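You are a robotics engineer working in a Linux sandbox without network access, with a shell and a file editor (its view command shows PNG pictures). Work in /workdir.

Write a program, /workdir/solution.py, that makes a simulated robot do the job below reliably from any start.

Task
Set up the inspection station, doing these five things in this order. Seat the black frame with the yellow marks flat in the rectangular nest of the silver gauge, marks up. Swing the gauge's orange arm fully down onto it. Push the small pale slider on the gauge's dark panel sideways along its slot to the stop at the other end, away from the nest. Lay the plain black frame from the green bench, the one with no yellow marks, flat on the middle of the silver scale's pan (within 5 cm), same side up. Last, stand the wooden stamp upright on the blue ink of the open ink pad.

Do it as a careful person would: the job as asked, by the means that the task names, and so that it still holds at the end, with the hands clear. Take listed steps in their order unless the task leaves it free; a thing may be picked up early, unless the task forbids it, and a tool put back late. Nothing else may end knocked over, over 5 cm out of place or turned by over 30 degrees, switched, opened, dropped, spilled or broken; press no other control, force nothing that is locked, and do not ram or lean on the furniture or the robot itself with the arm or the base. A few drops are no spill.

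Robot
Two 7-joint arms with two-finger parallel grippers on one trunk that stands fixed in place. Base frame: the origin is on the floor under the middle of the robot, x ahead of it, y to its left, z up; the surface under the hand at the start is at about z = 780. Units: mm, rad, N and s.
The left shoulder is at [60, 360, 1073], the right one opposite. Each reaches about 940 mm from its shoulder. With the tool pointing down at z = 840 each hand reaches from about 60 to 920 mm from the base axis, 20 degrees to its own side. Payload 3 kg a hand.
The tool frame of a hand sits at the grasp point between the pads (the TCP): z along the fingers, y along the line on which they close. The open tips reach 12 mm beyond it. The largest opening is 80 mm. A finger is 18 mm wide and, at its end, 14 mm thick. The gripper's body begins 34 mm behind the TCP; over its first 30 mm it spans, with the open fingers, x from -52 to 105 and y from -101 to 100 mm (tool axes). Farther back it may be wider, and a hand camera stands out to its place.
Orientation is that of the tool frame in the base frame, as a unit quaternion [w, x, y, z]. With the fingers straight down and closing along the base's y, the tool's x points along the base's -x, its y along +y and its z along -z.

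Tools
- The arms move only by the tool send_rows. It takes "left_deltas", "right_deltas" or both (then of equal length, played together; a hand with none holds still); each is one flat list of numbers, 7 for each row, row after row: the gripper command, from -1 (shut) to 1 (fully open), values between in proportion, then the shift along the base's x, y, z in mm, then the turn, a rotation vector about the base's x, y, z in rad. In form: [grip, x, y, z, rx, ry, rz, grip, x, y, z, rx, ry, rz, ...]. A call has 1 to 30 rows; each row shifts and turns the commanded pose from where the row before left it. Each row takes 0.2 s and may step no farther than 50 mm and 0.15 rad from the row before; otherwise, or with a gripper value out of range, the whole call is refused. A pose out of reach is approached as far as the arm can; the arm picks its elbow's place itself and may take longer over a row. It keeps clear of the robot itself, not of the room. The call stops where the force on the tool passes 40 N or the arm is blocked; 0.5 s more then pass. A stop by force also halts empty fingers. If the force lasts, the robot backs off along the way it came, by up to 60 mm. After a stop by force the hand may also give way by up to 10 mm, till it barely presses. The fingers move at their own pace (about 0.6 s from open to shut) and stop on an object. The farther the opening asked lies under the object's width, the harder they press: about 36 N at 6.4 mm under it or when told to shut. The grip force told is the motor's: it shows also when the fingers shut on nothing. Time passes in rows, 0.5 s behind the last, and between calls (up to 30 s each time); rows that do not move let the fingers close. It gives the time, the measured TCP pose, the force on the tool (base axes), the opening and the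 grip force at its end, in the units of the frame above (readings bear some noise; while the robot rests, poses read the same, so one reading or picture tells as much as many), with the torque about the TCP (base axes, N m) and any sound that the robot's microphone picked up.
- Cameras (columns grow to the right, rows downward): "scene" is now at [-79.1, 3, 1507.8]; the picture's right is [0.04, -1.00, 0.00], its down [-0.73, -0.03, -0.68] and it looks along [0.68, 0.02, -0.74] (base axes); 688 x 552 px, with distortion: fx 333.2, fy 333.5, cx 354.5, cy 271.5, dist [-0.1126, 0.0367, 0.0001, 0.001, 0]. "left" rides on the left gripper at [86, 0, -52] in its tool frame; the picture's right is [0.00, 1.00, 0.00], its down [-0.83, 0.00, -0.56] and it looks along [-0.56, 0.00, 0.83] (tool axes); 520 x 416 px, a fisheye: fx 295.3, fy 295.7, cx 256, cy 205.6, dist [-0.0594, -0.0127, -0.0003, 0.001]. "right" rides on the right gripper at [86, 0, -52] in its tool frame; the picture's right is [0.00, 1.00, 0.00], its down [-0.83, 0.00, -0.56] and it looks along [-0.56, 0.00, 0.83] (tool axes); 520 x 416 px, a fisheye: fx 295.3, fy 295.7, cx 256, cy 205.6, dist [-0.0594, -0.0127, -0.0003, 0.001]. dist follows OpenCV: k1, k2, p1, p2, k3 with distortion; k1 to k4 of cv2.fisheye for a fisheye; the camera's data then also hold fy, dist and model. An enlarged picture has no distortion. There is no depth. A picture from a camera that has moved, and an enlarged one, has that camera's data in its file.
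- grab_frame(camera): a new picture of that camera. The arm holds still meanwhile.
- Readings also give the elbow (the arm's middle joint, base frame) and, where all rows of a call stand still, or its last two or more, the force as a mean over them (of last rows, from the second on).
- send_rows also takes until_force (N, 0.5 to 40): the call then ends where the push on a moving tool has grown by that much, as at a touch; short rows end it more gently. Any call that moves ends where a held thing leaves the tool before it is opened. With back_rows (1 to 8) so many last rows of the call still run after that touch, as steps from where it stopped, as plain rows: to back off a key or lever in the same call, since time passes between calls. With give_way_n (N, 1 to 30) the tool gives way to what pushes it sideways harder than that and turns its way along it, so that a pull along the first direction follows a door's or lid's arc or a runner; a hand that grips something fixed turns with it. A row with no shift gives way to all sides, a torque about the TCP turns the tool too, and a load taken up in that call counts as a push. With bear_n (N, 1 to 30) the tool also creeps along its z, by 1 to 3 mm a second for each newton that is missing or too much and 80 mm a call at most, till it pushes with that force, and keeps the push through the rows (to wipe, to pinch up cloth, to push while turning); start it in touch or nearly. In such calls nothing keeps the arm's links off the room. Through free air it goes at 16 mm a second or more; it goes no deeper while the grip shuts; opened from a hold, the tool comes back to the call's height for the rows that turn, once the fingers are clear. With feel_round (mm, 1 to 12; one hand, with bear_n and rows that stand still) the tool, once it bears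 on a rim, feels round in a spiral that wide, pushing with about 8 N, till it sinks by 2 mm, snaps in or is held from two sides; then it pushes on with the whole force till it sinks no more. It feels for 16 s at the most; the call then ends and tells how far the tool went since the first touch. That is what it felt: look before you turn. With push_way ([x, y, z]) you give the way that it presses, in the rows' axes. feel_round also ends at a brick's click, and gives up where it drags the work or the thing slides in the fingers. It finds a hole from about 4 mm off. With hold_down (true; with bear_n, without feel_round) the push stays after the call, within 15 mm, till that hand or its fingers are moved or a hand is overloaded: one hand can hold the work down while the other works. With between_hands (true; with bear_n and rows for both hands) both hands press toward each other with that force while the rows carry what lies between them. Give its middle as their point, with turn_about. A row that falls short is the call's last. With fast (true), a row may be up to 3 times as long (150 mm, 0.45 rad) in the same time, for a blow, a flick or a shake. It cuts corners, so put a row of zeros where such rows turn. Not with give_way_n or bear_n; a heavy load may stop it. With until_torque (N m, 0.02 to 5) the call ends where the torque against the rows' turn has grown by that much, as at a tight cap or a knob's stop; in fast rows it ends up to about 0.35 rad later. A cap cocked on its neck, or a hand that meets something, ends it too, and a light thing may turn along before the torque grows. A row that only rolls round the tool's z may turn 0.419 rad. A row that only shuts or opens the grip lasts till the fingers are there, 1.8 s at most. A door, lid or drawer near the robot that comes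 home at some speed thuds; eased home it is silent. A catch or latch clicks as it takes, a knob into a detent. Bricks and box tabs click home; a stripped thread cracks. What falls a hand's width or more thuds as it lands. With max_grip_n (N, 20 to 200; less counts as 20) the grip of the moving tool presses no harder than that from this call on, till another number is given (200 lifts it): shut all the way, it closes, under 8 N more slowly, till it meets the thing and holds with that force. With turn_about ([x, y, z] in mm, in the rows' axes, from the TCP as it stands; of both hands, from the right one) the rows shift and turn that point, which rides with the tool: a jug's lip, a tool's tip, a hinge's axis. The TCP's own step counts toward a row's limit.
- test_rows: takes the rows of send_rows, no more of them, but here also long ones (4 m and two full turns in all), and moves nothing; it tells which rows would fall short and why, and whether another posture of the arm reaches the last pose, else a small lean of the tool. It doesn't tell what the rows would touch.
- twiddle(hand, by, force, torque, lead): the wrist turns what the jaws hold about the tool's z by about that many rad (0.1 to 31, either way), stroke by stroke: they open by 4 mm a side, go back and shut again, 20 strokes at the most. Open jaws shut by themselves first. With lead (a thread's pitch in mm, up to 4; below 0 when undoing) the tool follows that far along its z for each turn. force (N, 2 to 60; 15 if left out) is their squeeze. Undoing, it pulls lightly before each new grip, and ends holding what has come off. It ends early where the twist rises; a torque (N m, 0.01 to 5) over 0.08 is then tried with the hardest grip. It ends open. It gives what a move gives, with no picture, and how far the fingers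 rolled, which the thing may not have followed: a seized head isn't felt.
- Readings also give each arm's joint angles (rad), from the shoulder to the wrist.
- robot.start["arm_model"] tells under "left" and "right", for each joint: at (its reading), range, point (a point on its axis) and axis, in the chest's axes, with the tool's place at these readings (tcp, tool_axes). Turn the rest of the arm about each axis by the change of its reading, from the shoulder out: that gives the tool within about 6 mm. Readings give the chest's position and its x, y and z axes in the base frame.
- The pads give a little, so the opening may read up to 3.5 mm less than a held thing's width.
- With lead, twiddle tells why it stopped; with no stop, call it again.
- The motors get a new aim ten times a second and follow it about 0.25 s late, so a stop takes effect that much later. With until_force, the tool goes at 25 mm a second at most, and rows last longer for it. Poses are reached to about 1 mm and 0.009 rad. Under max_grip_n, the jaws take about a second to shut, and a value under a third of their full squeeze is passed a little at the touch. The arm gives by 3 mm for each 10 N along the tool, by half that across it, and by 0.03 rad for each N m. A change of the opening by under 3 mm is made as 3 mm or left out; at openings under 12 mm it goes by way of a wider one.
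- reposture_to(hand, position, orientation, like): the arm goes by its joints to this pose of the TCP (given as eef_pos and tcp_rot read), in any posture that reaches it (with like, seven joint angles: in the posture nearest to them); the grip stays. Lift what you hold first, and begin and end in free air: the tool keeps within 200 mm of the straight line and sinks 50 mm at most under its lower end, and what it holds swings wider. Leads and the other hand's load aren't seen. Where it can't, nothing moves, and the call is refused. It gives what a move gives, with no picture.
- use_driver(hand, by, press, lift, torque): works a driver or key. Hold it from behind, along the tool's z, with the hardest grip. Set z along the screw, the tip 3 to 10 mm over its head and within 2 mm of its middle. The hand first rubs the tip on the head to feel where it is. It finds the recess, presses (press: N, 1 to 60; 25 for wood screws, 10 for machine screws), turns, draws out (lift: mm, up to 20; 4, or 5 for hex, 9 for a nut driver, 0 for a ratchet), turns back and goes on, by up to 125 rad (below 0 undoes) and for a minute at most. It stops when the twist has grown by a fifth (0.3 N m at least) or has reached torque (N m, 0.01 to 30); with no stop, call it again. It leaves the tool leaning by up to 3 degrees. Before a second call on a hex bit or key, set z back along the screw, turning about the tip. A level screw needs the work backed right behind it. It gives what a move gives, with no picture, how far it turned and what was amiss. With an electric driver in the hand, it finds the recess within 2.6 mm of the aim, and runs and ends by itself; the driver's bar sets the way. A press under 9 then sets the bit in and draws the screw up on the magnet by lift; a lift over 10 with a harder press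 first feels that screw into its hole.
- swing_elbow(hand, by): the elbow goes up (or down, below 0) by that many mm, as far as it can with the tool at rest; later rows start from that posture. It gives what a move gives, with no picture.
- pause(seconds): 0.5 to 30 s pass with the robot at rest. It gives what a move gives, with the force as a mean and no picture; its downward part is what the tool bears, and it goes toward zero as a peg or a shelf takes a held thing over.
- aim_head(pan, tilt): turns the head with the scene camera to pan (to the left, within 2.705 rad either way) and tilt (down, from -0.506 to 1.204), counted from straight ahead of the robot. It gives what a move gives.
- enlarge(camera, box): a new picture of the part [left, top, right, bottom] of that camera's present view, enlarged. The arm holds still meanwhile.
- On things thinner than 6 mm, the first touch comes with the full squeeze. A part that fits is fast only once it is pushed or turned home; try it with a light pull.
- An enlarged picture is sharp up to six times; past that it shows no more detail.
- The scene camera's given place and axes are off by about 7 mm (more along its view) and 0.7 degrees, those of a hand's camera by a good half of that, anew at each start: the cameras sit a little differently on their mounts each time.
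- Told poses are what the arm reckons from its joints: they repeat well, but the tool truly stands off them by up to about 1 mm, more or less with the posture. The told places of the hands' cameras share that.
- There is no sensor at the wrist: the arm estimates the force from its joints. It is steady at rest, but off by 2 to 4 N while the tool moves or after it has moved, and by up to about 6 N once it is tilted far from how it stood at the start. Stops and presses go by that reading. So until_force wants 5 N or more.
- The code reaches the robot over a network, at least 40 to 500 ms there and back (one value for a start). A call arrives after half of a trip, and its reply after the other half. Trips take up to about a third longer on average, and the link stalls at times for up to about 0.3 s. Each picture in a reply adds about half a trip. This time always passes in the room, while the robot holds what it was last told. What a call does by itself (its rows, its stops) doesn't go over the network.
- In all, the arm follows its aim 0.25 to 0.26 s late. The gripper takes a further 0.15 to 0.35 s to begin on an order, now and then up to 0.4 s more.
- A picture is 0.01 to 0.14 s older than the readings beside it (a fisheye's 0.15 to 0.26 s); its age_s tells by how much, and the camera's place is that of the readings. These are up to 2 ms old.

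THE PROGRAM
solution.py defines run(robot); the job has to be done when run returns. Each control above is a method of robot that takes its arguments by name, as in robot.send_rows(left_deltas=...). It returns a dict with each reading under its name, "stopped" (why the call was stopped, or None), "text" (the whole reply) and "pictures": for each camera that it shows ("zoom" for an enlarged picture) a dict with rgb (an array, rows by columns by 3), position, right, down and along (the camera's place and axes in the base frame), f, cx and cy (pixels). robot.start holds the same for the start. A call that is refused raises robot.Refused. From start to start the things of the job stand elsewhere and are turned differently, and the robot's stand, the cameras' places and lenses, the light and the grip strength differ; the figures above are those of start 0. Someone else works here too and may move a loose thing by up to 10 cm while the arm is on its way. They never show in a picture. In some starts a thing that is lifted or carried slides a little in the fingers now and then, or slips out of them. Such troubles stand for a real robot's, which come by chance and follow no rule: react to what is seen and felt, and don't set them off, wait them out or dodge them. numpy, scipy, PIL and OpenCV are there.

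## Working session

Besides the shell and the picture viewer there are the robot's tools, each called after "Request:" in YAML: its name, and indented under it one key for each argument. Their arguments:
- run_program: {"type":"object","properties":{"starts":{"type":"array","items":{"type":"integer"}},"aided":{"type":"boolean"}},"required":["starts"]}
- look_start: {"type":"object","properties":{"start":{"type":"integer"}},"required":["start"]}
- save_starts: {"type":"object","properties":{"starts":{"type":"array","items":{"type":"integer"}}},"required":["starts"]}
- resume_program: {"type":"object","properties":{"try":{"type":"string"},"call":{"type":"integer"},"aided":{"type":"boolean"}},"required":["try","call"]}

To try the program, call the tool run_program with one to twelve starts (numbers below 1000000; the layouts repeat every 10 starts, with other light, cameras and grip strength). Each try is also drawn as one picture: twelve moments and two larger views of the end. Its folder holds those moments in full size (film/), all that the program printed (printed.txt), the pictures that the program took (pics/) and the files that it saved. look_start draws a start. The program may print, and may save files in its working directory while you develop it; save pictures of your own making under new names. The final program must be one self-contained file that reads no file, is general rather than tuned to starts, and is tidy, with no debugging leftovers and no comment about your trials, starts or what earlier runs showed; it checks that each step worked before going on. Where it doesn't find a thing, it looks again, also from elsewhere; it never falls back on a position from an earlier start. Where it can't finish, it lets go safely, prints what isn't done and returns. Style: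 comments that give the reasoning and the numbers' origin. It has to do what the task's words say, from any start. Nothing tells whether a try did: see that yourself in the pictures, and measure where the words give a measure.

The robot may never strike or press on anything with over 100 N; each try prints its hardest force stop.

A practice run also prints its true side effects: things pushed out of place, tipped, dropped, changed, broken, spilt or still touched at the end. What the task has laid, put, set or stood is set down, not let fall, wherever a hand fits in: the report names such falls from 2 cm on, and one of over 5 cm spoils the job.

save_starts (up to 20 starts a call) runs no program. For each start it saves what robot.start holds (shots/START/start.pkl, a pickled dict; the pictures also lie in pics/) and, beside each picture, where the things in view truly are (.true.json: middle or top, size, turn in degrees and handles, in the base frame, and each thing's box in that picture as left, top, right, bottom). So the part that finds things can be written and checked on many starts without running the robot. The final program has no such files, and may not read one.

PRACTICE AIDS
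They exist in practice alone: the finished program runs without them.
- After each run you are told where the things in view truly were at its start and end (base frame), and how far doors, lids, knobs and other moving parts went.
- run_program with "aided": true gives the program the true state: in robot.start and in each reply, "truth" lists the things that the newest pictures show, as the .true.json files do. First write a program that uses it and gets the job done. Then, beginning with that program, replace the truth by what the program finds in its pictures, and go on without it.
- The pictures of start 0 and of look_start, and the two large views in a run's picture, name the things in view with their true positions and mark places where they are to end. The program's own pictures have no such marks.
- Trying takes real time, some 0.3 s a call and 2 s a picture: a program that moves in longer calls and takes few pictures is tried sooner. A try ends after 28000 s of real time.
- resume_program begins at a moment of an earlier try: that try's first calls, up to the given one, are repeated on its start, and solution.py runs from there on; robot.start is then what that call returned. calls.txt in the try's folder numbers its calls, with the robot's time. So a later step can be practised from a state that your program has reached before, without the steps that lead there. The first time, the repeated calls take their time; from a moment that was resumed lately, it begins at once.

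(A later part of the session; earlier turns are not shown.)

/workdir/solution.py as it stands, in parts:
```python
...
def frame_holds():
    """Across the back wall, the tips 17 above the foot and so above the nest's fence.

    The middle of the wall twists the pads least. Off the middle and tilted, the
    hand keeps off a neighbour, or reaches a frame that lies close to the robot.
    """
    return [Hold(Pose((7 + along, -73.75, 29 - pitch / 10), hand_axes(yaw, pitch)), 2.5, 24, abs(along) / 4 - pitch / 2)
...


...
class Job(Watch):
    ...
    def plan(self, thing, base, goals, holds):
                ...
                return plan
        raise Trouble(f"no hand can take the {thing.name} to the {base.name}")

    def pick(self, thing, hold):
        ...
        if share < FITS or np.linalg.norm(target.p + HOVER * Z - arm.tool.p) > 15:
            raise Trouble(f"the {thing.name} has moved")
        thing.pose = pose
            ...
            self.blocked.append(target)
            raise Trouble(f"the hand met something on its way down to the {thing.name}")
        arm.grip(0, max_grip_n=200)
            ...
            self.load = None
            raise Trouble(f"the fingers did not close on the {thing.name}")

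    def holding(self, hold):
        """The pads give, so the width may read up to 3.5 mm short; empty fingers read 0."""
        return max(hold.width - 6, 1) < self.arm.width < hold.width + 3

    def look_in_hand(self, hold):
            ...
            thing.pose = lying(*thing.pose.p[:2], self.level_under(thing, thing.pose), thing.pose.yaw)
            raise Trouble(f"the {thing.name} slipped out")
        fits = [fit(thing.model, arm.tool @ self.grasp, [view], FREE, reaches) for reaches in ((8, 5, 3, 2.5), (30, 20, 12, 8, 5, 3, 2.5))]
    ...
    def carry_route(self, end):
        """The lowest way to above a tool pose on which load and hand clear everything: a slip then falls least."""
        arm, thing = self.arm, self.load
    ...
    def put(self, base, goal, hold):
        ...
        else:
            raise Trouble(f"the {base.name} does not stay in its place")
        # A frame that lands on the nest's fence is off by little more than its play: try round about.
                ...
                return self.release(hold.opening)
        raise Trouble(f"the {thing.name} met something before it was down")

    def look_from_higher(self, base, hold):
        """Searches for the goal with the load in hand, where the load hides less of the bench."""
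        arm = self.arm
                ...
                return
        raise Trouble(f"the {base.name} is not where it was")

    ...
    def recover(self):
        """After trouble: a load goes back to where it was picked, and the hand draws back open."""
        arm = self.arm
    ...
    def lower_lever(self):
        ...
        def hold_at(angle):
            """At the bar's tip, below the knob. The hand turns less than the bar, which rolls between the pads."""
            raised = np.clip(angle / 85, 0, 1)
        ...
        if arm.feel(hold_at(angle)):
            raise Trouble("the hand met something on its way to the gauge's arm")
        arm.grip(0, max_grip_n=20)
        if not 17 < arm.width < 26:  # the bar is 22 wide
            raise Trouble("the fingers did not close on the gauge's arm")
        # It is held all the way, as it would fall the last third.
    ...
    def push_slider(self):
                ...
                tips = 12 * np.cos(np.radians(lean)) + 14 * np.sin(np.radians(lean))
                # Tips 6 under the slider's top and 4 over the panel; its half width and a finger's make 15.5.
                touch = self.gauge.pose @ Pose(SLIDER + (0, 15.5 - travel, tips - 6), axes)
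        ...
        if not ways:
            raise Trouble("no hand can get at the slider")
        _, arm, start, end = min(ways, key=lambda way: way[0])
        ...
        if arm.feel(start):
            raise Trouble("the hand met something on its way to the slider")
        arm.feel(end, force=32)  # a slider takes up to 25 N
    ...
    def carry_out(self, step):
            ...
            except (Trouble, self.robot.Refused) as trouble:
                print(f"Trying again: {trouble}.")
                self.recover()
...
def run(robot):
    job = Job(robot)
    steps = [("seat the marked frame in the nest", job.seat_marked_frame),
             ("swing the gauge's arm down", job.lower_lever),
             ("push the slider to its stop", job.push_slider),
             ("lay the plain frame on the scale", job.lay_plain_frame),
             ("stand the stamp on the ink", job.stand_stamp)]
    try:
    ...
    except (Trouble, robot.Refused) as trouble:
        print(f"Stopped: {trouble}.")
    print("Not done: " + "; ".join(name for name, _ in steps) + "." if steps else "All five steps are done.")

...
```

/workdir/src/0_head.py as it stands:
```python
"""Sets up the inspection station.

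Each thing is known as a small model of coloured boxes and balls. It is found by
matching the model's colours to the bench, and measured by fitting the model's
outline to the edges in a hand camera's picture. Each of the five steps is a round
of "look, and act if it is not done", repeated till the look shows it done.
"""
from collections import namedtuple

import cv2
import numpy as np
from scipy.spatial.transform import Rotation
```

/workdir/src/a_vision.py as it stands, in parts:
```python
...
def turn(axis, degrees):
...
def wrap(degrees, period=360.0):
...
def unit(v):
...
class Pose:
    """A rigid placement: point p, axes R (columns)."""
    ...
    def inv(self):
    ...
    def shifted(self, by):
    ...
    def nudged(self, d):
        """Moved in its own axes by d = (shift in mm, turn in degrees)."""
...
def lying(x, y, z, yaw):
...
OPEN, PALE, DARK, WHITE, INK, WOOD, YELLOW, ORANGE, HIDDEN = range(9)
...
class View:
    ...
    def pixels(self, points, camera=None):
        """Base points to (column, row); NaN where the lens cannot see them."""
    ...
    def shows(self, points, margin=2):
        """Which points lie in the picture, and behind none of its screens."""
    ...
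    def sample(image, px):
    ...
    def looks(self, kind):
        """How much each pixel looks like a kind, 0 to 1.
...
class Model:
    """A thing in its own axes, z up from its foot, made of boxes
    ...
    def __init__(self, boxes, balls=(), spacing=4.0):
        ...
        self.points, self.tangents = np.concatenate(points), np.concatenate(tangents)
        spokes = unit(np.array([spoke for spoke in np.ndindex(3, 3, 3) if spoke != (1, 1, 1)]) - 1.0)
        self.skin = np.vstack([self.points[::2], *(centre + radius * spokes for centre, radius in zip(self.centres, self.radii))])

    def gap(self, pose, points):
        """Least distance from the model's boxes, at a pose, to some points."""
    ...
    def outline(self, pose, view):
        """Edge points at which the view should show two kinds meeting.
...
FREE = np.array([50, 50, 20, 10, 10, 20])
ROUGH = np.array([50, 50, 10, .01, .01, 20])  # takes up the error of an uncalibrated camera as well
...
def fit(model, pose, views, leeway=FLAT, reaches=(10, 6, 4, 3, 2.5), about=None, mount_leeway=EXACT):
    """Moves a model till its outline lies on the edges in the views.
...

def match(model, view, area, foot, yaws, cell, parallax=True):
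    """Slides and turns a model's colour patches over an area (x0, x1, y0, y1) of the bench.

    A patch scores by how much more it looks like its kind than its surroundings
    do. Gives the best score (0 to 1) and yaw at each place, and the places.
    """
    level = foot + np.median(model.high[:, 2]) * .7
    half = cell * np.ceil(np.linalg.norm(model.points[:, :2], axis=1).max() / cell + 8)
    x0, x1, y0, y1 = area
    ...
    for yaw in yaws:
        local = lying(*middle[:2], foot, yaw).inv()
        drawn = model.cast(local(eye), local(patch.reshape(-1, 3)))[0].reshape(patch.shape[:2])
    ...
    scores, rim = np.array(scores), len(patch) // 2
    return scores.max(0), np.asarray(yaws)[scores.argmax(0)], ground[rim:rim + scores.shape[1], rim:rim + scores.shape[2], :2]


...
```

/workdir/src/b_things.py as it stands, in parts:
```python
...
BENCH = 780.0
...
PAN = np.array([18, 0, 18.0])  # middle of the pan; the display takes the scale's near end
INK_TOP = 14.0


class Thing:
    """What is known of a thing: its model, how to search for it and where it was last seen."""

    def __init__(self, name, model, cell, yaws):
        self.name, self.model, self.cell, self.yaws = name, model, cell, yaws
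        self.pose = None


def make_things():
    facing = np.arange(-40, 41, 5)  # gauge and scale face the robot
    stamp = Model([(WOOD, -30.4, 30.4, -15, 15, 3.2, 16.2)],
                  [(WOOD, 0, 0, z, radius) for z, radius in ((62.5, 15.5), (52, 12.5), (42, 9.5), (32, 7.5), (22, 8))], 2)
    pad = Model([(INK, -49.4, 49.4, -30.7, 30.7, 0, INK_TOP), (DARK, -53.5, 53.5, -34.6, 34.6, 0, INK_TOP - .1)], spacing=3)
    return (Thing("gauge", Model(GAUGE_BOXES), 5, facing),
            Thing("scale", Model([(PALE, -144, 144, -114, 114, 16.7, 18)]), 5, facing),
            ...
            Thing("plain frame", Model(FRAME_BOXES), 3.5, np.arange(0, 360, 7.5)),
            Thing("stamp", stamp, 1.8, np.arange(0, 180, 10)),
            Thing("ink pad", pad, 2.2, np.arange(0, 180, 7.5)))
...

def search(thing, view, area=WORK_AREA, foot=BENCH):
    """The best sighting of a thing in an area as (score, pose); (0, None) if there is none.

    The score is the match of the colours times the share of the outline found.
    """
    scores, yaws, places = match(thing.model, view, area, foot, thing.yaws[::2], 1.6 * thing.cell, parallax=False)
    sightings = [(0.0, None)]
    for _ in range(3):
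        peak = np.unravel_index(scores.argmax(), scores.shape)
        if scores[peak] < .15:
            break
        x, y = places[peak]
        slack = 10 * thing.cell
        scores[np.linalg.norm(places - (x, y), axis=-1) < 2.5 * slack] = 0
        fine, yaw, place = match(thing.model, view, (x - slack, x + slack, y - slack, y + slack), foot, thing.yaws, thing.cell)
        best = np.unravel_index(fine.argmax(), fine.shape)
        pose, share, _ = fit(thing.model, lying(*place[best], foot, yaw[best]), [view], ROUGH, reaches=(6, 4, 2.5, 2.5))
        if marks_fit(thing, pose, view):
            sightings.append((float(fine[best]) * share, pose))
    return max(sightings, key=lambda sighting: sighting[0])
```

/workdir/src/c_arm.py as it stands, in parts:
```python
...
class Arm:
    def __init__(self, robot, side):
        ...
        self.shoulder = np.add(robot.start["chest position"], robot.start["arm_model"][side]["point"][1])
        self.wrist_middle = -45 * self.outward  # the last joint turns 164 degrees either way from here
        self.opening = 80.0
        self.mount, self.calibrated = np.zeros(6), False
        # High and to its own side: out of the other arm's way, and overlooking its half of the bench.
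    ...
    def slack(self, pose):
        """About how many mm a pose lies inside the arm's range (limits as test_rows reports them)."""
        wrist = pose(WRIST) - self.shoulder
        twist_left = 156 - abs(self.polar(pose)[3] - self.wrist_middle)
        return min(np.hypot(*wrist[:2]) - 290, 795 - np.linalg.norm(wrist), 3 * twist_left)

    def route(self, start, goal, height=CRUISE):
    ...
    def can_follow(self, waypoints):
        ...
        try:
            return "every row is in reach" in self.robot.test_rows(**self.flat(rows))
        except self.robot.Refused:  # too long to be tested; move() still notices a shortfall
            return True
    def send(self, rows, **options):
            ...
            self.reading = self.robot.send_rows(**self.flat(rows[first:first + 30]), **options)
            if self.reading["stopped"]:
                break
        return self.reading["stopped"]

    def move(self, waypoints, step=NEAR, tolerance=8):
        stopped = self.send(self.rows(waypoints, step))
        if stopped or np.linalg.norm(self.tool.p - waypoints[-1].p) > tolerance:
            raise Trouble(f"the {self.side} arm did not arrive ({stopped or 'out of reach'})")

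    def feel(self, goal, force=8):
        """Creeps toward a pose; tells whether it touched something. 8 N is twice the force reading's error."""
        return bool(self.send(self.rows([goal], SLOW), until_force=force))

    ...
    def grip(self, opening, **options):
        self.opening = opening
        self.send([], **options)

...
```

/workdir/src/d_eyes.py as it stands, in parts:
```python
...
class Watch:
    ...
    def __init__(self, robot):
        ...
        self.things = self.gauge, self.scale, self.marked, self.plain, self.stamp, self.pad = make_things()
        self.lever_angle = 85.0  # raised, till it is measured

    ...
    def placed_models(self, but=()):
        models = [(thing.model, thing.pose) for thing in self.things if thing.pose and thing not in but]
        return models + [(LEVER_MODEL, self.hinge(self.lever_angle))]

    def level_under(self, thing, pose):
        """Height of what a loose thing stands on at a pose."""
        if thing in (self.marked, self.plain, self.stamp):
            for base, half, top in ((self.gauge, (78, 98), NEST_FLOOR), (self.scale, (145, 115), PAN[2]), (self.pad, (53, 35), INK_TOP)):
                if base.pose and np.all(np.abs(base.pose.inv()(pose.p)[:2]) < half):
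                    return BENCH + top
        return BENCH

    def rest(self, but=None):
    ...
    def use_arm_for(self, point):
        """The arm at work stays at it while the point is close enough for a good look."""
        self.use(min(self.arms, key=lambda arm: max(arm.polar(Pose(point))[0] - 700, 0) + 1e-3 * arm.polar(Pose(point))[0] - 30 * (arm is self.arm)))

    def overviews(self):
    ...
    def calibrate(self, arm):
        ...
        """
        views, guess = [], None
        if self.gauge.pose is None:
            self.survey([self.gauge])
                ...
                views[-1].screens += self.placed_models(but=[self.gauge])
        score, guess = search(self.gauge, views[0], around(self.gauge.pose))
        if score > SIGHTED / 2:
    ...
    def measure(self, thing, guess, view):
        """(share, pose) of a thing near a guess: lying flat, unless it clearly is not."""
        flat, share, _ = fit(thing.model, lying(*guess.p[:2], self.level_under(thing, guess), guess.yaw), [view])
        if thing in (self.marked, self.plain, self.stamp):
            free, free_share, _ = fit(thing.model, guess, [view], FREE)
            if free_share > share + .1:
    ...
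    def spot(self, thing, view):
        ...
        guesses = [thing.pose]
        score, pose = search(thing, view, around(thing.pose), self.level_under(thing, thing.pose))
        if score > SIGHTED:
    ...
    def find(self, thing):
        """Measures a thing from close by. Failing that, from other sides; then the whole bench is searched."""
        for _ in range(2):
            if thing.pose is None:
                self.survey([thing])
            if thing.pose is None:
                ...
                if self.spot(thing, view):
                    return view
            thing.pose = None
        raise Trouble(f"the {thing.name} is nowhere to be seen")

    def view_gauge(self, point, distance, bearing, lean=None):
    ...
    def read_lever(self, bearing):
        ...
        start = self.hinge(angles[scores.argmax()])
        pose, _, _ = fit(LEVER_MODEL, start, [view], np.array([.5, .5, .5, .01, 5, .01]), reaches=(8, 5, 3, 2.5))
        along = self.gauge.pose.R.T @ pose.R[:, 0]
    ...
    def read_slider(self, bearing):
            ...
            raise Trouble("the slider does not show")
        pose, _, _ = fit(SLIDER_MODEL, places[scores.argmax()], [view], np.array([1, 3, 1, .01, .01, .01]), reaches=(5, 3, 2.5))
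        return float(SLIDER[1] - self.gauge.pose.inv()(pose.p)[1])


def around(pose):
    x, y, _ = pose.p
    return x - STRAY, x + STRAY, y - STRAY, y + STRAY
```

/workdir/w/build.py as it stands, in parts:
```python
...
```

```bash
cd /workdir && mkdir -p w/old && cp -r src w/old/src_008 && python3 - <<'E'
def edit(p,*pairs):
    s=open(p).read()
    for a,b in pairs:
        assert s.count(a)==1,(p,a[:60],s.count(a))
        s=s.replace(a,b)
    open(p,'w').write(s)

edit('src/a_vision.py',
('''        spokes = unit(np.array([spoke for spoke in np.ndindex(3, 3, 3) if spoke != (1, 1, 1)]) - 1.0)
        self.skin = np.vstack([self.points[::2], *(centre + radius * spokes for centre, radius in zip(self.centres, self.radii))])
''','''        corners = [np.where(corner, self.high, self.low) for corner in np.ndindex(2, 2, 2)]
        spokes = unit(np.array([spoke for spoke in np.ndindex(3, 3, 3) if spoke != (1, 1, 1)]) - 1.0)
        rounds = [centre + radius * spokes for centre, radius in zip(self.centres, self.radii)]
        self.skin = np.vstack([self.points[::2], *corners, *rounds])
'''),
('''def match(model, view, area, foot, yaws, cell, parallax=True):
    """Slides and turns a model's colour patches over an area (x0, x1, y0, y1) of the bench.
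''','''def match(model, rest, view, area, foot, yaws, cell, parallax=True):
    """Slides and turns a model, in the attitude `rest`, over an area (x0, x1, y0, y1) at the height `foot`.
'''),
('''    A patch scores by how much more''','''    Each colour patch scores by how much more'''),
('''it looks like its kind than its surroundings
    do. Gives''','''it looks like its kind than its
    surroundings do. Gives'''),
("np.linalg.norm(model.points[:, :2], axis=1).max()","np.linalg.norm(rest(model.skin)[:, :2], axis=1).max()"),
("local = lying(*middle[:2], foot, yaw).inv()","local = (lying(*middle[:2], foot, yaw) @ rest).inv()"),
('''    return scores.max(0), np.asarray(yaws)[scores.argmax(0)], ground[rim:rim + scores.shape[1], rim:rim + scores.shape[2], :2]
''','''    places = ground[rim:rim + scores.shape[1], rim:rim + scores.shape[2], :2]
    return scores.max(0), np.asarray(yaws)[scores.argmax(0)], places
'''))

edit('src/b_things.py',
('''INK_TOP = 14.0
''','''INK_TOP = 14.0
BALL = np.array([0, 0, 62.5])  # middle of the ball that tops the stamp's handle
# A stamp that has tipped over rests on that ball and on the long or the short side of its block.
STAMP_RESTS = [Pose(), Pose((0, 39, 16), turn(X, 90)), Pose((-37, 0, 34.4), turn(Y, 107.6))]
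'''),
('''        self.pose = None


def make_things():
    facing = np.arange(-40, 41, 5)  # gauge and scale face the robot
''','''        self.rests = [Pose()]  # the attitudes in which it may be found
        self.pose = None
        self.not_at = []  # places where a close look did not find it

    def rest_like(self, pose):
        return max(self.rests, key=lambda rest: rest.R[2] @ pose.R[2])


def make_things():
    facing = np.arange(-40, 41, 5)  # gauge and scale face the robot
'''),
('''    pad = Model([(INK, -49.4, 49.4, -30.7, 30.7, 0, INK_TOP), (DARK, -53.5, 53.5, -34.6, 34.6, 0, INK_TOP - .1)], spacing=3)
''','''    # The pad's dark rim merges with its lid and its shadow, so only the ink has an outline.
    pad = Model([(INK, -49.4, 49.4, -30.7, 30.7, 0, INK_TOP), (DARK, -53.5, 53.5, -34.6, 34.6, 0, INK_TOP - .1),
                 (HIDDEN, -55, 55, -36, 36, 0, INK_TOP - .2)], spacing=3)
'''),
('Thing("stamp", stamp, 1.8, np.arange(0, 180, 10))','Thing("stamp", stamp, 1.8, np.arange(0, 360, 10))'))
s=open('src/b_things.py').read()
s=s[:s.index('def search(')]+'''def search(thing, view, area=WORK_AREA, foot=BENCH):
    """The best sighting of a thing in an area as (score, pose); (0, None) if there is none.

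    The score is the match of the colours times the share of the outline found.
    """
    model, slack, sightings = thing.model, 10 * thing.cell, [(0.0, None)]
    for rest in thing.rests:
        scores, _, places = match(model, rest, view, area, foot, thing.yaws[::2], 1.6 * thing.cell, parallax=False)
        for place in thing.not_at:
            scores[np.linalg.norm(places - place, axis=-1) < 2.5 * slack] = 0
        for _ in range(3):
            peak = np.unravel_index(scores.argmax(), scores.shape)
            if scores[peak] < .15:
                break
            scores[np.linalg.norm(places - places[peak], axis=-1) < 2.5 * slack] = 0
            fine, yaw, place = match(model, rest, view, around(places[peak], slack), foot, thing.yaws, thing.cell)
            best = np.unravel_index(fine.argmax(), fine.shape)
            pose, share, _ = fit(model, lying(*place[best], foot, yaw[best]) @ rest, [view], ROUGH, (6, 4, 2.5, 2.5))
            if marks_fit(thing, pose, view):
                sightings.append((float(fine[best]) * share, pose))
    return max(sightings, key=lambda sighting: sighting[0])


def around(point, by):
    return point[0] - by, point[0] + by, point[1] - by, point[1] + by
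'''
open('src/b_things.py','w').write(s)

edit('src/c_arm.py',
('''        self.wrist_middle = -45''','''        self.other_shoulder = self.shoulder * (1, -1, 1)
        self.wrist_middle = -45'''),
('''        self.opening = 80.0
''','''        self.opening, self.slipped = 80.0, False
        self.failures = []  # tool poses that it did not get to
'''),
('''        wrist = pose(WRIST) - self.shoulder
        twist_left = 156 - abs(self.polar(pose)[3] - self.wrist_middle)
        return min(np.hypot(*wrist[:2]) - 290, 795 - np.linalg.norm(wrist), 3 * twist_left)
''','''        wrist, across = pose(WRIST) - self.shoulder, pose(WRIST) - self.other_shoulder
        twist, pitch = self.polar(pose)[3:5]
        twist_left = 156 - abs(twist - self.wrist_middle) - max(-pitch - 30, 0)
        return min(np.hypot(*wrist[:2]) - 290, 795 - np.linalg.norm(wrist), np.hypot(*across[:2]) - 280, 3 * twist_left, wrist[0] - 30)

    def strain(self, pose):
        """What speaks against working at a pose: little reach to spare, a twisted or leaning hand, earlier failures."""
        twist, pitch, roll = self.polar(pose)[3:]
        if abs(roll) > 20 or abs(pitch) > 82:
            return np.inf
        slack = min(self.slack(pose), self.slack(pose.shifted(80 * Z)))
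        if slack < -30:  # up to here test_rows may still allow it
            return np.inf
        failed = sum(50 if np.trace(pose.R.T @ other.R) > 2.9 else 15  # within 18 degrees, or only near it
                     for other in self.failures if np.linalg.norm((pose.p - other.p)[:2]) < 40)
        return max(40 - slack, 0) / 2 + 2 * max(-slack, 0) + abs(twist - self.wrist_middle) / 60 + abs(pitch) / 4 + failed
'''),
('''in self.robot.test_rows(**self.flat(rows))
''','''in self.robot.test_rows(**self.flat(rows))["text"]
'''),
('''            if self.reading["stopped"]:
                break
''','''            if self.reading["stopped"]:
                self.slipped |= "left the tool" in self.reading["stopped"]
                break
'''),
('''        if stopped or np.linalg.norm(self.tool.p - waypoints[-1].p) > tolerance:
            raise Trouble''','''        if stopped and self.slipped:
            raise Trouble(f"the {self.side} hand lost its hold")
        if stopped or np.linalg.norm(self.tool.p - waypoints[-1].p) > tolerance:
            self.failures.append(waypoints[-1])
            raise Trouble'''),
('''    def feel(self, goal, force=8):''','''    def feel(self, goal, force=8, step=SLOW):'''),
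('''self.rows([goal], SLOW), until_force''','''self.rows([goal], step), until_force'''),
('''        self.opening = opening
        self.send([], **options)''','''        self.opening, self.slipped = opening, False
        self.send([], **options)'''))

edit('src/d_eyes.py',
('''        self.lever_angle = 85.0''','''        self.loose = self.marked, self.plain, self.stamp
        self.lever_angle = 85.0'''),
('''        return models + [(LEVER_MODEL, self.hinge(self.lever_angle))]
''','''        return models + ([(LEVER_MODEL, self.hinge(self.lever_angle))] if self.gauge.pose else [])
'''),
('''    def level_under(self, thing, pose):
        """Height of what a loose thing stands on at a pose."""
        if thing in (self.marked, self.plain, self.stamp):
            for base, half, top in ((self.gauge, (78, 98), NEST_FLOOR), (self.scale, (145, 115), PAN[2]), (self.pad, (53, 35), INK_TOP)):
                if base.pose and np.all(np.abs(base.pose.inv()(pose.p)[:2]) < half):
                    return BENCH + top
        return BENCH
''','''    def level_under(self, thing, point):
        """Height of what a thing would rest on at a point."""
        tops = (self.gauge, (78, 98), NEST_FLOOR), (self.scale, (145, 115), PAN[2]), (self.pad, (53, 35), INK_TOP)
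        for base, half, top in tops if thing in self.loose else ():
            if base.pose and np.all(np.abs(base.pose.inv()(point)[:2]) < half):
                return BENCH + top
        return BENCH

    def settled(self, thing, pose):
        """The nearest pose in which a thing rests evenly on what is under it."""
        rest = thing.rest_like(pose)
        place = pose @ rest.inv()
        return lying(*place.p[:2], self.level_under(thing, place.p), place.yaw) @ rest
'''),
('''        self.use(min(self.arms, key=lambda arm: max(arm.polar(Pose(point))[0] - 700, 0) + 1e-3 * arm.polar(Pose(point))[0] - 30 * (arm is self.arm)))
''','''        near = self.arm and self.arm.polar(Pose(point))[0] < 730 and self.arm.slack(Pose(point, DOWN)) > 0
        self.use(self.arm if near else min(self.arms, key=lambda arm: arm.polar(Pose(point))[0]))
'''),
("around(self.gauge.pose))","around(self.gauge.pose.p, STRAY))"),
("        views, guess = [], None\n","        views = []\n"),
('''        flat, share, _ = fit(thing.model, lying(*guess.p[:2], self.level_under(thing, guess), guess.yaw), [view])
        if thing in (self.marked, self.plain, self.stamp):
''','''        flat, share, _ = fit(thing.model, self.settled(thing, guess), [view])
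        if thing in self.loose:
'''),
('''"""(share, pose) of a thing near a guess: lying flat, unless it clearly is not."""''','''"""(share, pose) of a thing near a guess: resting evenly, unless it clearly does not."""'''),
("around(thing.pose), self.level_under(thing, thing.pose))","around(thing.pose.p, STRAY), self.level_under(thing, thing.pose.p))"),
('''        for _ in range(2):
            if thing.pose is None:
                self.survey([thing])''','''        thing.not_at = []
        for _ in range(3):
            if thing.pose is None:
                self.survey([thing])'''),
('''                    return view
            thing.pose = None
        raise Trouble(f"the {thing.name} is nowhere to be seen")
''','''                    thing.not_at = []
                    return view
            thing.not_at.append(thing.pose.p[:2])
            thing.pose = None
        raise Trouble(f"the {thing.name} is nowhere to be seen")

    def look_across(self, thing, view):
        """Measures height and tilt, which one view leaves open by several mm, with a second view across the first."""
        arm, middle, guesses = self.arm, thing.pose((0, 0, 15)), [thing.pose]
        if arm.polar(Pose(middle))[0] > 560:
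            arm.travel(arm.viewpoint(middle, 300, lean=58))
        else:  # no room for the hand on the robot's side
            arm.travel(arm.viewpoint(middle, 300, -150 * arm.outward, lean=35))
        views = [view, arm.view()]
        if self.spot(thing, views[1]):
            guesses.append(thing.pose)
        for view in views:
            view.screens = view.screens + self.placed_models(but=[thing])
        pose, share, _ = max((fit(thing.model, guess, views, FREE) for guess in guesses), key=lambda found: found[1])
        if share < FITS - .1:
            raise Trouble(f"two views of the {thing.name} do not agree")
        # A frame with no more than a lug on the nest's fence stands 11 mm high there.
        even = fit(thing.model, self.settled(thing, pose), views)[0]
        thing.pose = even if np.linalg.norm(even(thing.model.skin) - pose(thing.model.skin), axis=1).max() < 6.5 else pose

    def locate(self, thing, base):
        """The pose of a loose thing in the axes of what it belongs on."""
        self.find(base)
        view = self.find(thing)
        for other in self.loose:  # the hand will have to keep off these
            if other is not thing and other.pose and view.shows(other.pose.p[None], margin=60)[0]:
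                self.spot(other, view)
        if thing.pose.tilt > .5 or abs(thing.pose.p[2] - BENCH) > .5:
            self.look_across(thing, view)
        return base.pose.inv() @ thing.pose

    def free_spots(self, radius):
        """Places near the middle of the bench that show bare green within a radius."""
        cell = 5
        ground = level_grid(200, 720, -500, 500, BENCH, cell)
        bare = np.zeros(ground.shape[:2], bool)
        for view in islice(self.overviews(), 3):
            bare |= view.shows(ground) & (view.sample(view.looks(OPEN), view.pixels(ground)) > .5)
        room = cell * cv2.distanceTransform(np.pad(bare, 1).astype(np.uint8), cv2.DIST_L2, 5)[1:-1, 1:-1]
        places, spots = ground[room > radius][:, :2], []
        while len(places) and len(spots) < 4:
            spots.append(places[np.linalg.norm(places - (430, 0), axis=1).argmin()])  # both hands reach round here
            places = places[np.linalg.norm(places - spots[-1], axis=1) > 120]
        return spots
'''),
("np.array([.5, .5, .5, .01, 5, .01]), reaches=(8, 5, 3, 2.5))","np.array([.5, .5, .5, .01, 5, .01]), (8, 5, 3, 2.5), start)"),
('''        pose, _, _ = fit(SLIDER_MODEL, places[scores.argmax()], [view], np.array([1, 3, 1, .01, .01, .01]), reaches=(5, 3, 2.5))
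''','''        start = places[scores.argmax()]
        pose, _, _ = fit(SLIDER_MODEL, start, [view], np.array([1, 3, 1, .01, .01, .01]), (5, 3, 2.5), start)
'''),
('''

def around(pose):
    x, y, _ = pose.p
    return x - STRAY, x + STRAY, y - STRAY, y + STRAY
''',''))
edit('src/0_head.py',("from collections import namedtuple\n","from collections import namedtuple\nfrom itertools import islice\n"))
E
cat > src/e_job.py <<'E'


# ---------------------------------------------------------------- picking and placing

# pose: the tool in the thing's axes; width: of the thing there; opening: to go in with;
# slide: the thing's leeway in the fingers, in tool axes.
Hold = namedtuple("Hold", "pose width opening slide cost")
Plan = namedtuple("Plan", "cost arm hold base goal")  # goal: the thing in the axes of the base it is to stand on

HOVER = 40  # above a hold: the fingertips are then over the top of a frame, or of the stamp


def frame_holds():
    """Across the back wall, the tips 17 above the foot and so above the nest's fence.

    The middle of the wall twists the pads least. Off the middle and tilted, the
    hand keeps off a neighbour, or reaches a frame that lies close to the robot.
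    """
    along_the_pads = np.array([20, .3, 20, .3, 10, .3])
    return [Hold(Pose((7 + along, -73.75, 29 - pitch / 10), hand_axes(yaw, pitch)), 2.5, 24, along_the_pads, abs(along) / 4)
            for along in (0, -25, 25, -48, 48) for yaw in (0, 180) for pitch in (0, -10, -20)]


def stamp_holds(pose):
    """By the ball of the handle.

    A standing stamp is taken a little under the ball's equator, from any side. A lying one is
    taken over the equator, which keeps the tips off the bench, and at a slant to its handle: the
    hand then stands it up by swinging through the vertical.
    """
    if pose.tilt < 45:
        point, yaws, pitches = BALL - 2.5 * Z, range(0, 360, 30), (0, -15, -30, -45)
    else:
        point, yaws, pitches = BALL + 4.5 * pose.R[2], range(0, 360, 90), (50, -70, -80, 70, 90, -90, 110, -110, -125)
    any_way = np.array([20, .3, 20, 10, 10, 10])
    return [Hold(Pose(point, hand_axes(yaw, pitch)), 31, 60, any_way, abs(wrap(yaw, 90)) / 10) for yaw in yaws for pitch in pitches]


def crowding(tool, others, fingers=None):
    """What speaks against a tool pose for lack of room, among the skin points of other things."""
    room = min(HAND.gap(tool, others), tool(HAND.skin)[:, 2].min() - BENCH) - 3
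    if fingers:
        room = min(room, 3 * fingers.gap(tool, others))  # the fingers are known closely, and may come nearer
    return 2 * max(17 - room, 0) if room > 0 else np.inf


class Mover(Watch):
    """Takes loose things from where they are to where they belong."""

    def __init__(self, robot):
        super().__init__(robot)
        self.bench = Thing("bench", None, None, None)
        self.bench.pose = Pose()
        self.load = self.hold = None  # the held thing, and how it is held
        self.grasp = self.way_back = None  # its pose in the tool; the tool where it was picked
        self.fallen = False  # it got to its present place by a fall

    def obstacles(self, but=()):
        return np.vstack([pose(model.skin) for model, pose in self.placed_models(but)])

    def plans(self, thing, pose, base, goals):
        """All ways to take a thing from a pose to one of some goals, as far as the reach and room models tell."""
        others = self.obstacles(but=[thing])
        for hold in stamp_holds(pose) if thing is self.stamp else frame_holds():
            start, ends = pose @ hold.pose, [base.pose @ goal @ hold.pose for goal in goals]
            for arm in self.arms:
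                first = hold.cost + arm.strain(start) + 2 * (arm is not self.arm)
                if first < np.inf:
                    first += crowding(start, others, gripper_model(hold.opening))
                for goal, end in zip(goals, ends) if first < np.inf else ():
                    cost = first + arm.strain(end) + abs(arm.polar(start)[3] - arm.polar(end)[3]) / 30
                    if cost < np.inf and (cost := cost + crowding(end, others)) < np.inf:
                        yield Plan(cost, arm, hold, base, goal)

    def aims(self, thing, base, goals):
        """The goals; if no hand gets there in one go, places on the bench from which one does;
        and for a lying stamp, places where it lies well for being stood up."""
        yield base, goals
        spots = self.free_spots(np.linalg.norm(thing.model.skin[:, :2], axis=1).max() + 25)
        stops = [lying(*spot, BENCH, yaw) for spot in spots for yaw in range(0, 360, 45)]
        yield self.bench, [stop for stop in stops if any(self.plans(thing, stop, base, goals))]
        if thing.pose.tilt > 45:
            turned = [stop @ thing.rest_like(thing.pose) for stop in stops]
            yield self.bench, [stop for stop in turned if any(self.plans(thing, stop, self.bench, stops))]

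    def plan(self, thing, base, goals):
        """The easiest plan that the robot's own test finds in reach."""
        for place, aims in self.aims(thing, base, goals):
            plans = sorted(self.plans(thing, thing.pose, place, aims), key=lambda plan: plan.cost)
            tests = Counter()
            for plan in plans:
                arm, start, end = plan.arm, thing.pose @ plan.hold.pose, place.pose @ plan.goal @ plan.hold.pose
                tests[arm] += 1
                if tests[arm] <= 10:
                    self.rest(but=arm)
                    if arm.can_follow(arm.route(arm.tool, start) + arm.route(start, end, BENCH + 110)):
                        return plan
        raise Trouble(f"no hand can take the {thing.name} to the {base.name}")

    def pick(self, thing, hold):
        arm = self.arm
        arm.opening = hold.opening
        arm.travel((thing.pose @ hold.pose).shifted(HOVER * Z))
        # The last look before the fingers go down: someone may have moved it meanwhile.
        view = arm.view()
        view.screens += self.placed_models(but=[thing])
        pose, share, _ = fit(thing.model, thing.pose, [view])
        target = pose @ hold.pose
        if share < FITS - .05 * self.round_doubt or np.linalg.norm(target.p + HOVER * Z - arm.tool.p) > 15:
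            raise Trouble(f"the {thing.name} has moved")
        thing.pose = pose
        arm.move([target.shifted(HOVER * Z)], SLOW)
        if arm.feel(target) and arm.tool.p[2] > target.p[2] + 3:
            arm.failures.append(target)
            raise Trouble(f"the hand met something on its way down to the {thing.name}")
        arm.grip(0, max_grip_n=200)
        self.hold, self.grasp, self.way_back = hold, arm.tool.inv() @ pose, arm.tool
        if not self.holding():
            arm.failures.append(target)
            raise Trouble(f"the fingers did not close on the {thing.name}")
        self.load = thing

    def holding(self):
        """The pads give, so the width may read up to 3.5 mm short; empty fingers read 0."""
        return not self.arm.slipped and max(self.hold.width - 6, 1) < self.arm.width < self.hold.width + 3

    def look_in_hand(self):
        """Checks that the load is still held, and measures whether it has slid in the fingers."""
        arm, thing = self.arm, self.load
        if not self.holding():
            raise Trouble(f"the {thing.name} slipped out")
        view, held = arm.view(), arm.tool @ self.grasp
        fits = [fit(thing.model, held, [view], self.hold.slide, reaches, about=arm.tool)
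                for reaches in ((8, 5, 3, 2.5), (30, 20, 12, 8, 5, 3, 2.5))]
        pose, share, _ = max(fits, key=lambda found: found[1])
        # So close up the fit is good to 2.5 mm and 3 degrees; the measurement before the pick is better than that.
        change = held.inv() @ pose
        if share > FITS - .15 and (np.linalg.norm(change.p) > 2.5 or Rotation.from_matrix(change.R).magnitude() > np.radians(3)):
            self.grasp = arm.tool.inv() @ pose
        return view

    def carry_route(self, end):
        """The lowest way to above a tool pose on which load and hand clear everything: a slip then falls least."""
        arm, thing = self.arm, self.load
        others, skin = self.obstacles(but=[thing]), np.vstack([self.grasp(thing.model.skin), HAND.skin])
        hang = max(pose.p[2] - pose(skin)[:, 2].min() for pose in (arm.tool, end))
        body = Model([(HIDDEN, *np.column_stack([thing.model.skin.min(0), thing.model.skin.max(0)]).ravel())], spacing=500)
        # The small things about the bench, which have no models, are up to 46 high.
        for above in range(60, 130, 10):
            route = arm.route(arm.tool, end, BENCH + above + hang)[:-1]
            poses = [pose for a, b in zip(route, route[1:]) for pose in arm.between(a, b, NEAR)]
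            if all(body.gap(pose @ self.grasp, others) > 12 and HAND.gap(pose, others) > 12 for pose in poses):
                break
        return route

    def put(self, base, goal):
        arm, thing = self.arm, self.load

        def target():
            return base.pose @ goal @ self.grasp.inv()

        arm.move([arm.tool.shifted(25 * Z)], SLOW)
        self.look_in_hand()
        for _ in range(5):
            arm.move(self.carry_route(target()))
            view = self.look_in_hand()
            # The gauge is screwed down; the scale and the pad may have been moved meanwhile.
            if base in (self.scale, self.pad) and not self.spot(base, view):
                self.look_from_higher(base)
            elif np.linalg.norm((target().p - arm.tool.p)[:2]) < 12:
                break
        else:
            raise Trouble(f"the {base.name} does not stay in its place")
        # A frame that lands on the nest's fence is off by little more than its play: try round about.
        for x, y in ((0, 0), (0, 3), (0, -3), (3, 0), (-3, 0)):
            arm.move([arm.tool.shifted((target().p[2] + 22 - arm.tool.p[2]) * Z)], SLOW)
            self.look_in_hand()
            arm.move([target().shifted((x, y, 20))], SLOW)
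            arm.feel(target().shifted((x, y, -8)))
            if not self.holding():
                raise Trouble(f"the {thing.name} slipped out")
            if arm.tool.p[2] < target().p[2] + 6:
                return self.let_go()
        arm.failures.append(target())
        raise Trouble(f"the {thing.name} met something before it was down")

    def look_from_higher(self, base):
        """Searches for the goal with the load in hand, where the load hides less of the bench."""
        arm = self.arm
        for twist in (0, 50):
            polar = arm.polar(arm.tool)
            polar[[0, 2]] = np.clip(polar[0], *TURNING_RING), CRUISE + 30
            polar[3] -= twist * np.sign(polar[3] - arm.wrist_middle)
            arm.move(arm.route(arm.tool, arm.from_polar(polar)))
            if self.spot(base, self.look_in_hand()):
                return
        raise Trouble(f"the {base.name} is not where it was")

    def let_go(self):
        """Opens the hand and lifts it off. The load is taken to be where it was set down, or under where it fell."""
        arm, thing, self.load = self.arm, self.load, None
        held = arm.tool @ self.grasp
        thing.pose = self.settled(thing, held)
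        self.fallen = held.p[2] > thing.pose.p[2] + 20
        arm.grip(self.hold.opening)
        arm.send(arm.rows([arm.tool.shifted(HOVER * Z)], SLOW))
        arm.opening = 80  # wide open, the fingers hide least from the camera

    def recover(self):
        """After trouble: a load goes back to where it was picked, and the hand draws back open."""
        arm = self.arm
        if self.load:
            if self.holding():
                arm.send(arm.rows([*self.carry_route(self.way_back), self.way_back.shifted(20 * Z)], NEAR))
            if self.holding():
                arm.feel(arm.tool.shifted((self.way_back.p[2] - 15 - arm.tool.p[2]) * Z))
            self.let_go()
        elif arm:
            arm.grip(min(arm.width + 22, 80))
            if arm.tool.p[2] < CRUISE + 70:
                arm.send(arm.rows([arm.tool.nudged([0, 0, -50, 0, 0, 0])], SLOW))
            arm.opening = 80

    def bring(self, thing, base, goals):
        plan = self.plan(thing, base, goals)
        self.use(plan.arm)
        self.pick(thing, plan.hold)
        self.put(plan.base, plan.goal)


# ---------------------------------------------------------------- the job

ROUNDS = 14


class Job(Mover):
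    """Each step tells whether a look shows it done, and else has a go at it.

    A thing that has fallen into its place is taken up and set down again.
    """

    def __init__(self, robot):
        super().__init__(robot)
        self.round = 0
        self.aim = np.zeros(2)  # in the nest

    def look_round(self):
        self.survey(self.things)
        return True

    def seat_marked_frame(self):
        at = self.locate(self.marked, self.gauge)
        if np.abs(at.p[:2]).max() < 10 and abs(wrap(at.yaw + 90)) < 6 and not self.fallen:
            if at.tilt < .5 and abs(at.p[2] - NEST_FLOOR) < .5:
                return True
            self.aim = np.clip(self.aim + 1.5 * unit(at.R[:2, 2]), -3, 3)  # away from the side that is up on the fence
        # Back wall toward the robot: the arm's pin then lands on the yellow bar.
        self.bring(self.marked, self.gauge, [lying(*self.aim, NEST_FLOOR, -90)])
        return False

    def lower_lever(self):
        angle = self.read_lever(bearing=(-32, -32, 60)[self.round % 3])
        if angle < 3:
            return True
        arm = self.arm

        def hold_at(angle):
            """At the bar's tip, below the knob. The hand turns less than the bar, which rolls between the pads."""
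            raised = np.clip(angle / 85, 0, 1)
            point = self.hinge(angle)((-157 - 3 * raised, 0, 8 - 8 * raised))
            return Pose(point, hand_axes(self.gauge.pose.yaw, 35 + 25 * raised))

        back = [0, 0, -65, 0, 0, 0]
        arm.opening = 44
        arm.travel(hold_at(angle).nudged(back))
        if arm.feel(hold_at(angle)):
            raise Trouble("the hand met something on its way to the gauge's arm")
        arm.grip(0, max_grip_n=20)
        if not 17 < arm.width < 26:  # the bar is 22 wide
            raise Trouble("the fingers did not close on the gauge's arm")
        # It is held all the way, as it would fall the last third, and eased onto the frame.
        arm.move([hold_at(on) for on in np.linspace(angle, min(angle, 7), int(angle / 4) + 2)[1:]], SLOW, tolerance=15)
        arm.feel(hold_at(-3), force=min(10 + 5 * self.round, 30), step=2.5)
        self.lever_angle = 0.0
        arm.grip(44)
        arm.move([arm.tool.nudged(back)], SLOW)
        arm.opening = 80
        return False

    def push_slider(self):
        travel = self.read_slider(bearing=(0, 25, -25)[self.round % 3])
        if travel > SLIDER_TRAVEL - 2.5:
            return True
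        # The sides of the shut fingers push, so that the wide hand lies along the gauge's arm, not across it.
        others, ways, onward = self.obstacles(), [], -self.gauge.pose.R[:, 1]
        for yaw, lean in product((90, -90), (0, 12, 18)):
            tips = 12 * np.cos(np.radians(lean)) + 14 * np.sin(np.radians(lean))
            # Tips 6 under the slider's top and 4 over the panel; its half width and a finger's make 15.5.
            touch = self.gauge.pose @ Pose(SLIDER + (0, 15.5 - travel, tips - 6), turn(Y, -lean) @ hand_axes(yaw))
            start = touch.shifted(-7 * onward)
            end = touch.shifted((SLIDER_TRAVEL - travel + min(4 + 2 * self.round, 10)) * onward)
            for arm in self.arms:
                cost = lean / 3 + arm.strain(start) + crowding(start, others) + 2 * (arm is not self.arm)
                ways.append((cost, arm, start, end))
        cost, arm, start, end = min(ways, key=lambda way: way[0])
        if cost == np.inf:
            raise Trouble("no hand can get at the slider")
        self.use(arm)
        arm.opening = 0
        arm.travel(start.shifted(HOVER * Z))
        if arm.feel(start):
            arm.failures.append(start)
            raise Trouble("the hand met something on its way to the slider")
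        arm.feel(end, force=32)  # a slider takes up to 25 N
        clear = arm.tool.shifted(-6 * onward)
        arm.move([clear, clear.shifted(HOVER * Z)], SLOW, tolerance=15)
        arm.opening = 80
        return False

    def lay_plain_frame(self):
        at = self.locate(self.plain, self.scale)
        if np.linalg.norm((at.p - PAN)[:2]) < 30 and at.tilt < 3 and abs(at.p[2] - PAN[2]) < 8 and not self.fallen:
            return True
        self.bring(self.plain, self.scale, [lying(*PAN, yaw) for yaw in range(0, 360, 90)])
        return False

    def stand_stamp(self):
        if self.round:  # it may have tipped over since
            self.stamp.rests = STAMP_RESTS
        at = self.locate(self.stamp, self.pad)
        corners = at([(x, y, 0) for x in (-31, 31) for y in (-16, 16)])
        if np.all(np.abs(corners[:, :2]) < (48, 29)) and at.tilt < 8 and not self.fallen:
            return True
        self.bring(self.stamp, self.pad, [lying(0, 0, INK_TOP, yaw) for yaw in (0, 180)])
        return False

    def carry_out(self, step):
        for self.round in range(ROUNDS):
            try:
                if step():
                    return True
            except (Trouble, self.robot.Refused) as trouble:
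                print(f"Trying again: {trouble}.")
                self.recover()
        return False


def run(robot):
    job = Job(robot)
    steps = [("look over the bench", job.look_round),
             ("seat the marked frame in the nest", job.seat_marked_frame),
             ("swing the gauge's arm down", job.lower_lever),
             ("push the slider to its stop", job.push_slider),
             ("lay the plain frame on the scale", job.lay_plain_frame),
             ("stand the stamp on the ink", job.stand_stamp)]
    try:
        while steps and job.carry_out(steps[0][1]):
            steps.pop(0)
        job.rest()
    except (Trouble, robot.Refused) as trouble:
        print(f"Stopped: {trouble}.")
    print("Not done: " + "; ".join(name for name, _ in steps) + "." if steps else "The inspection station is set up.")
E
sed -i 's/ - .05 \* self.round_doubt//' src/e_job.py
sed -i 's/from collections import namedtuple/from collections import Counter, namedtuple/; s/from itertools import islice/from itertools import islice, product/' src/0_head.py
python3 --version; python3 w/build.py; cat w/t1.py | head -20; ls shots | tr '\n' ' '
```

```text
Python 3.13.15
1255 lines
from lib import *
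import time
np.set_printoptions(suppress=True,precision=1,linewidth=200)
things=make_things();ims=[]
for i in range(int(sys.argv[1]),int(sys.argv[2])):
    s=pickle.load(open(f'/workdir/shots/{i}/start.pkl','rb'));T=true_poses(json.load(open(f'/workdir/shots/{i}/pics/000_scene.true.json'))['things'])
    for c in('scene','left','right'):
        v=View(s['pictures'][c]);t0=time.time()
        if c!='scene':v.screens=[(gripper_model(80),tool_of(s,c))]
        o=[]
        for th in things:
            r=search(th,v);vis=v.shows(T[th.name].p[None]+[0,0,15])[0]
            if r is None:o.append(f"{th.name[:6]} {'--MISS--' if vis else '        '}     ");continue
            e=err(th.name,r[1],T[th.name]);ok=np.hypot(*e[:2])<25 and abs(e[3])<12
            o.append(f"{th.name[:6]} {r[2]:.2f} {r[3]:.2f} {'ok ' if ok else 'BAD' if vis else 'bad'}")
        print(i,c[0],' | '.join(o),round(time.time()-t0,1))
0 1 10 11 12 13 14 15 16 17 18 19 2 3 4 5 6 7 8 9 
```

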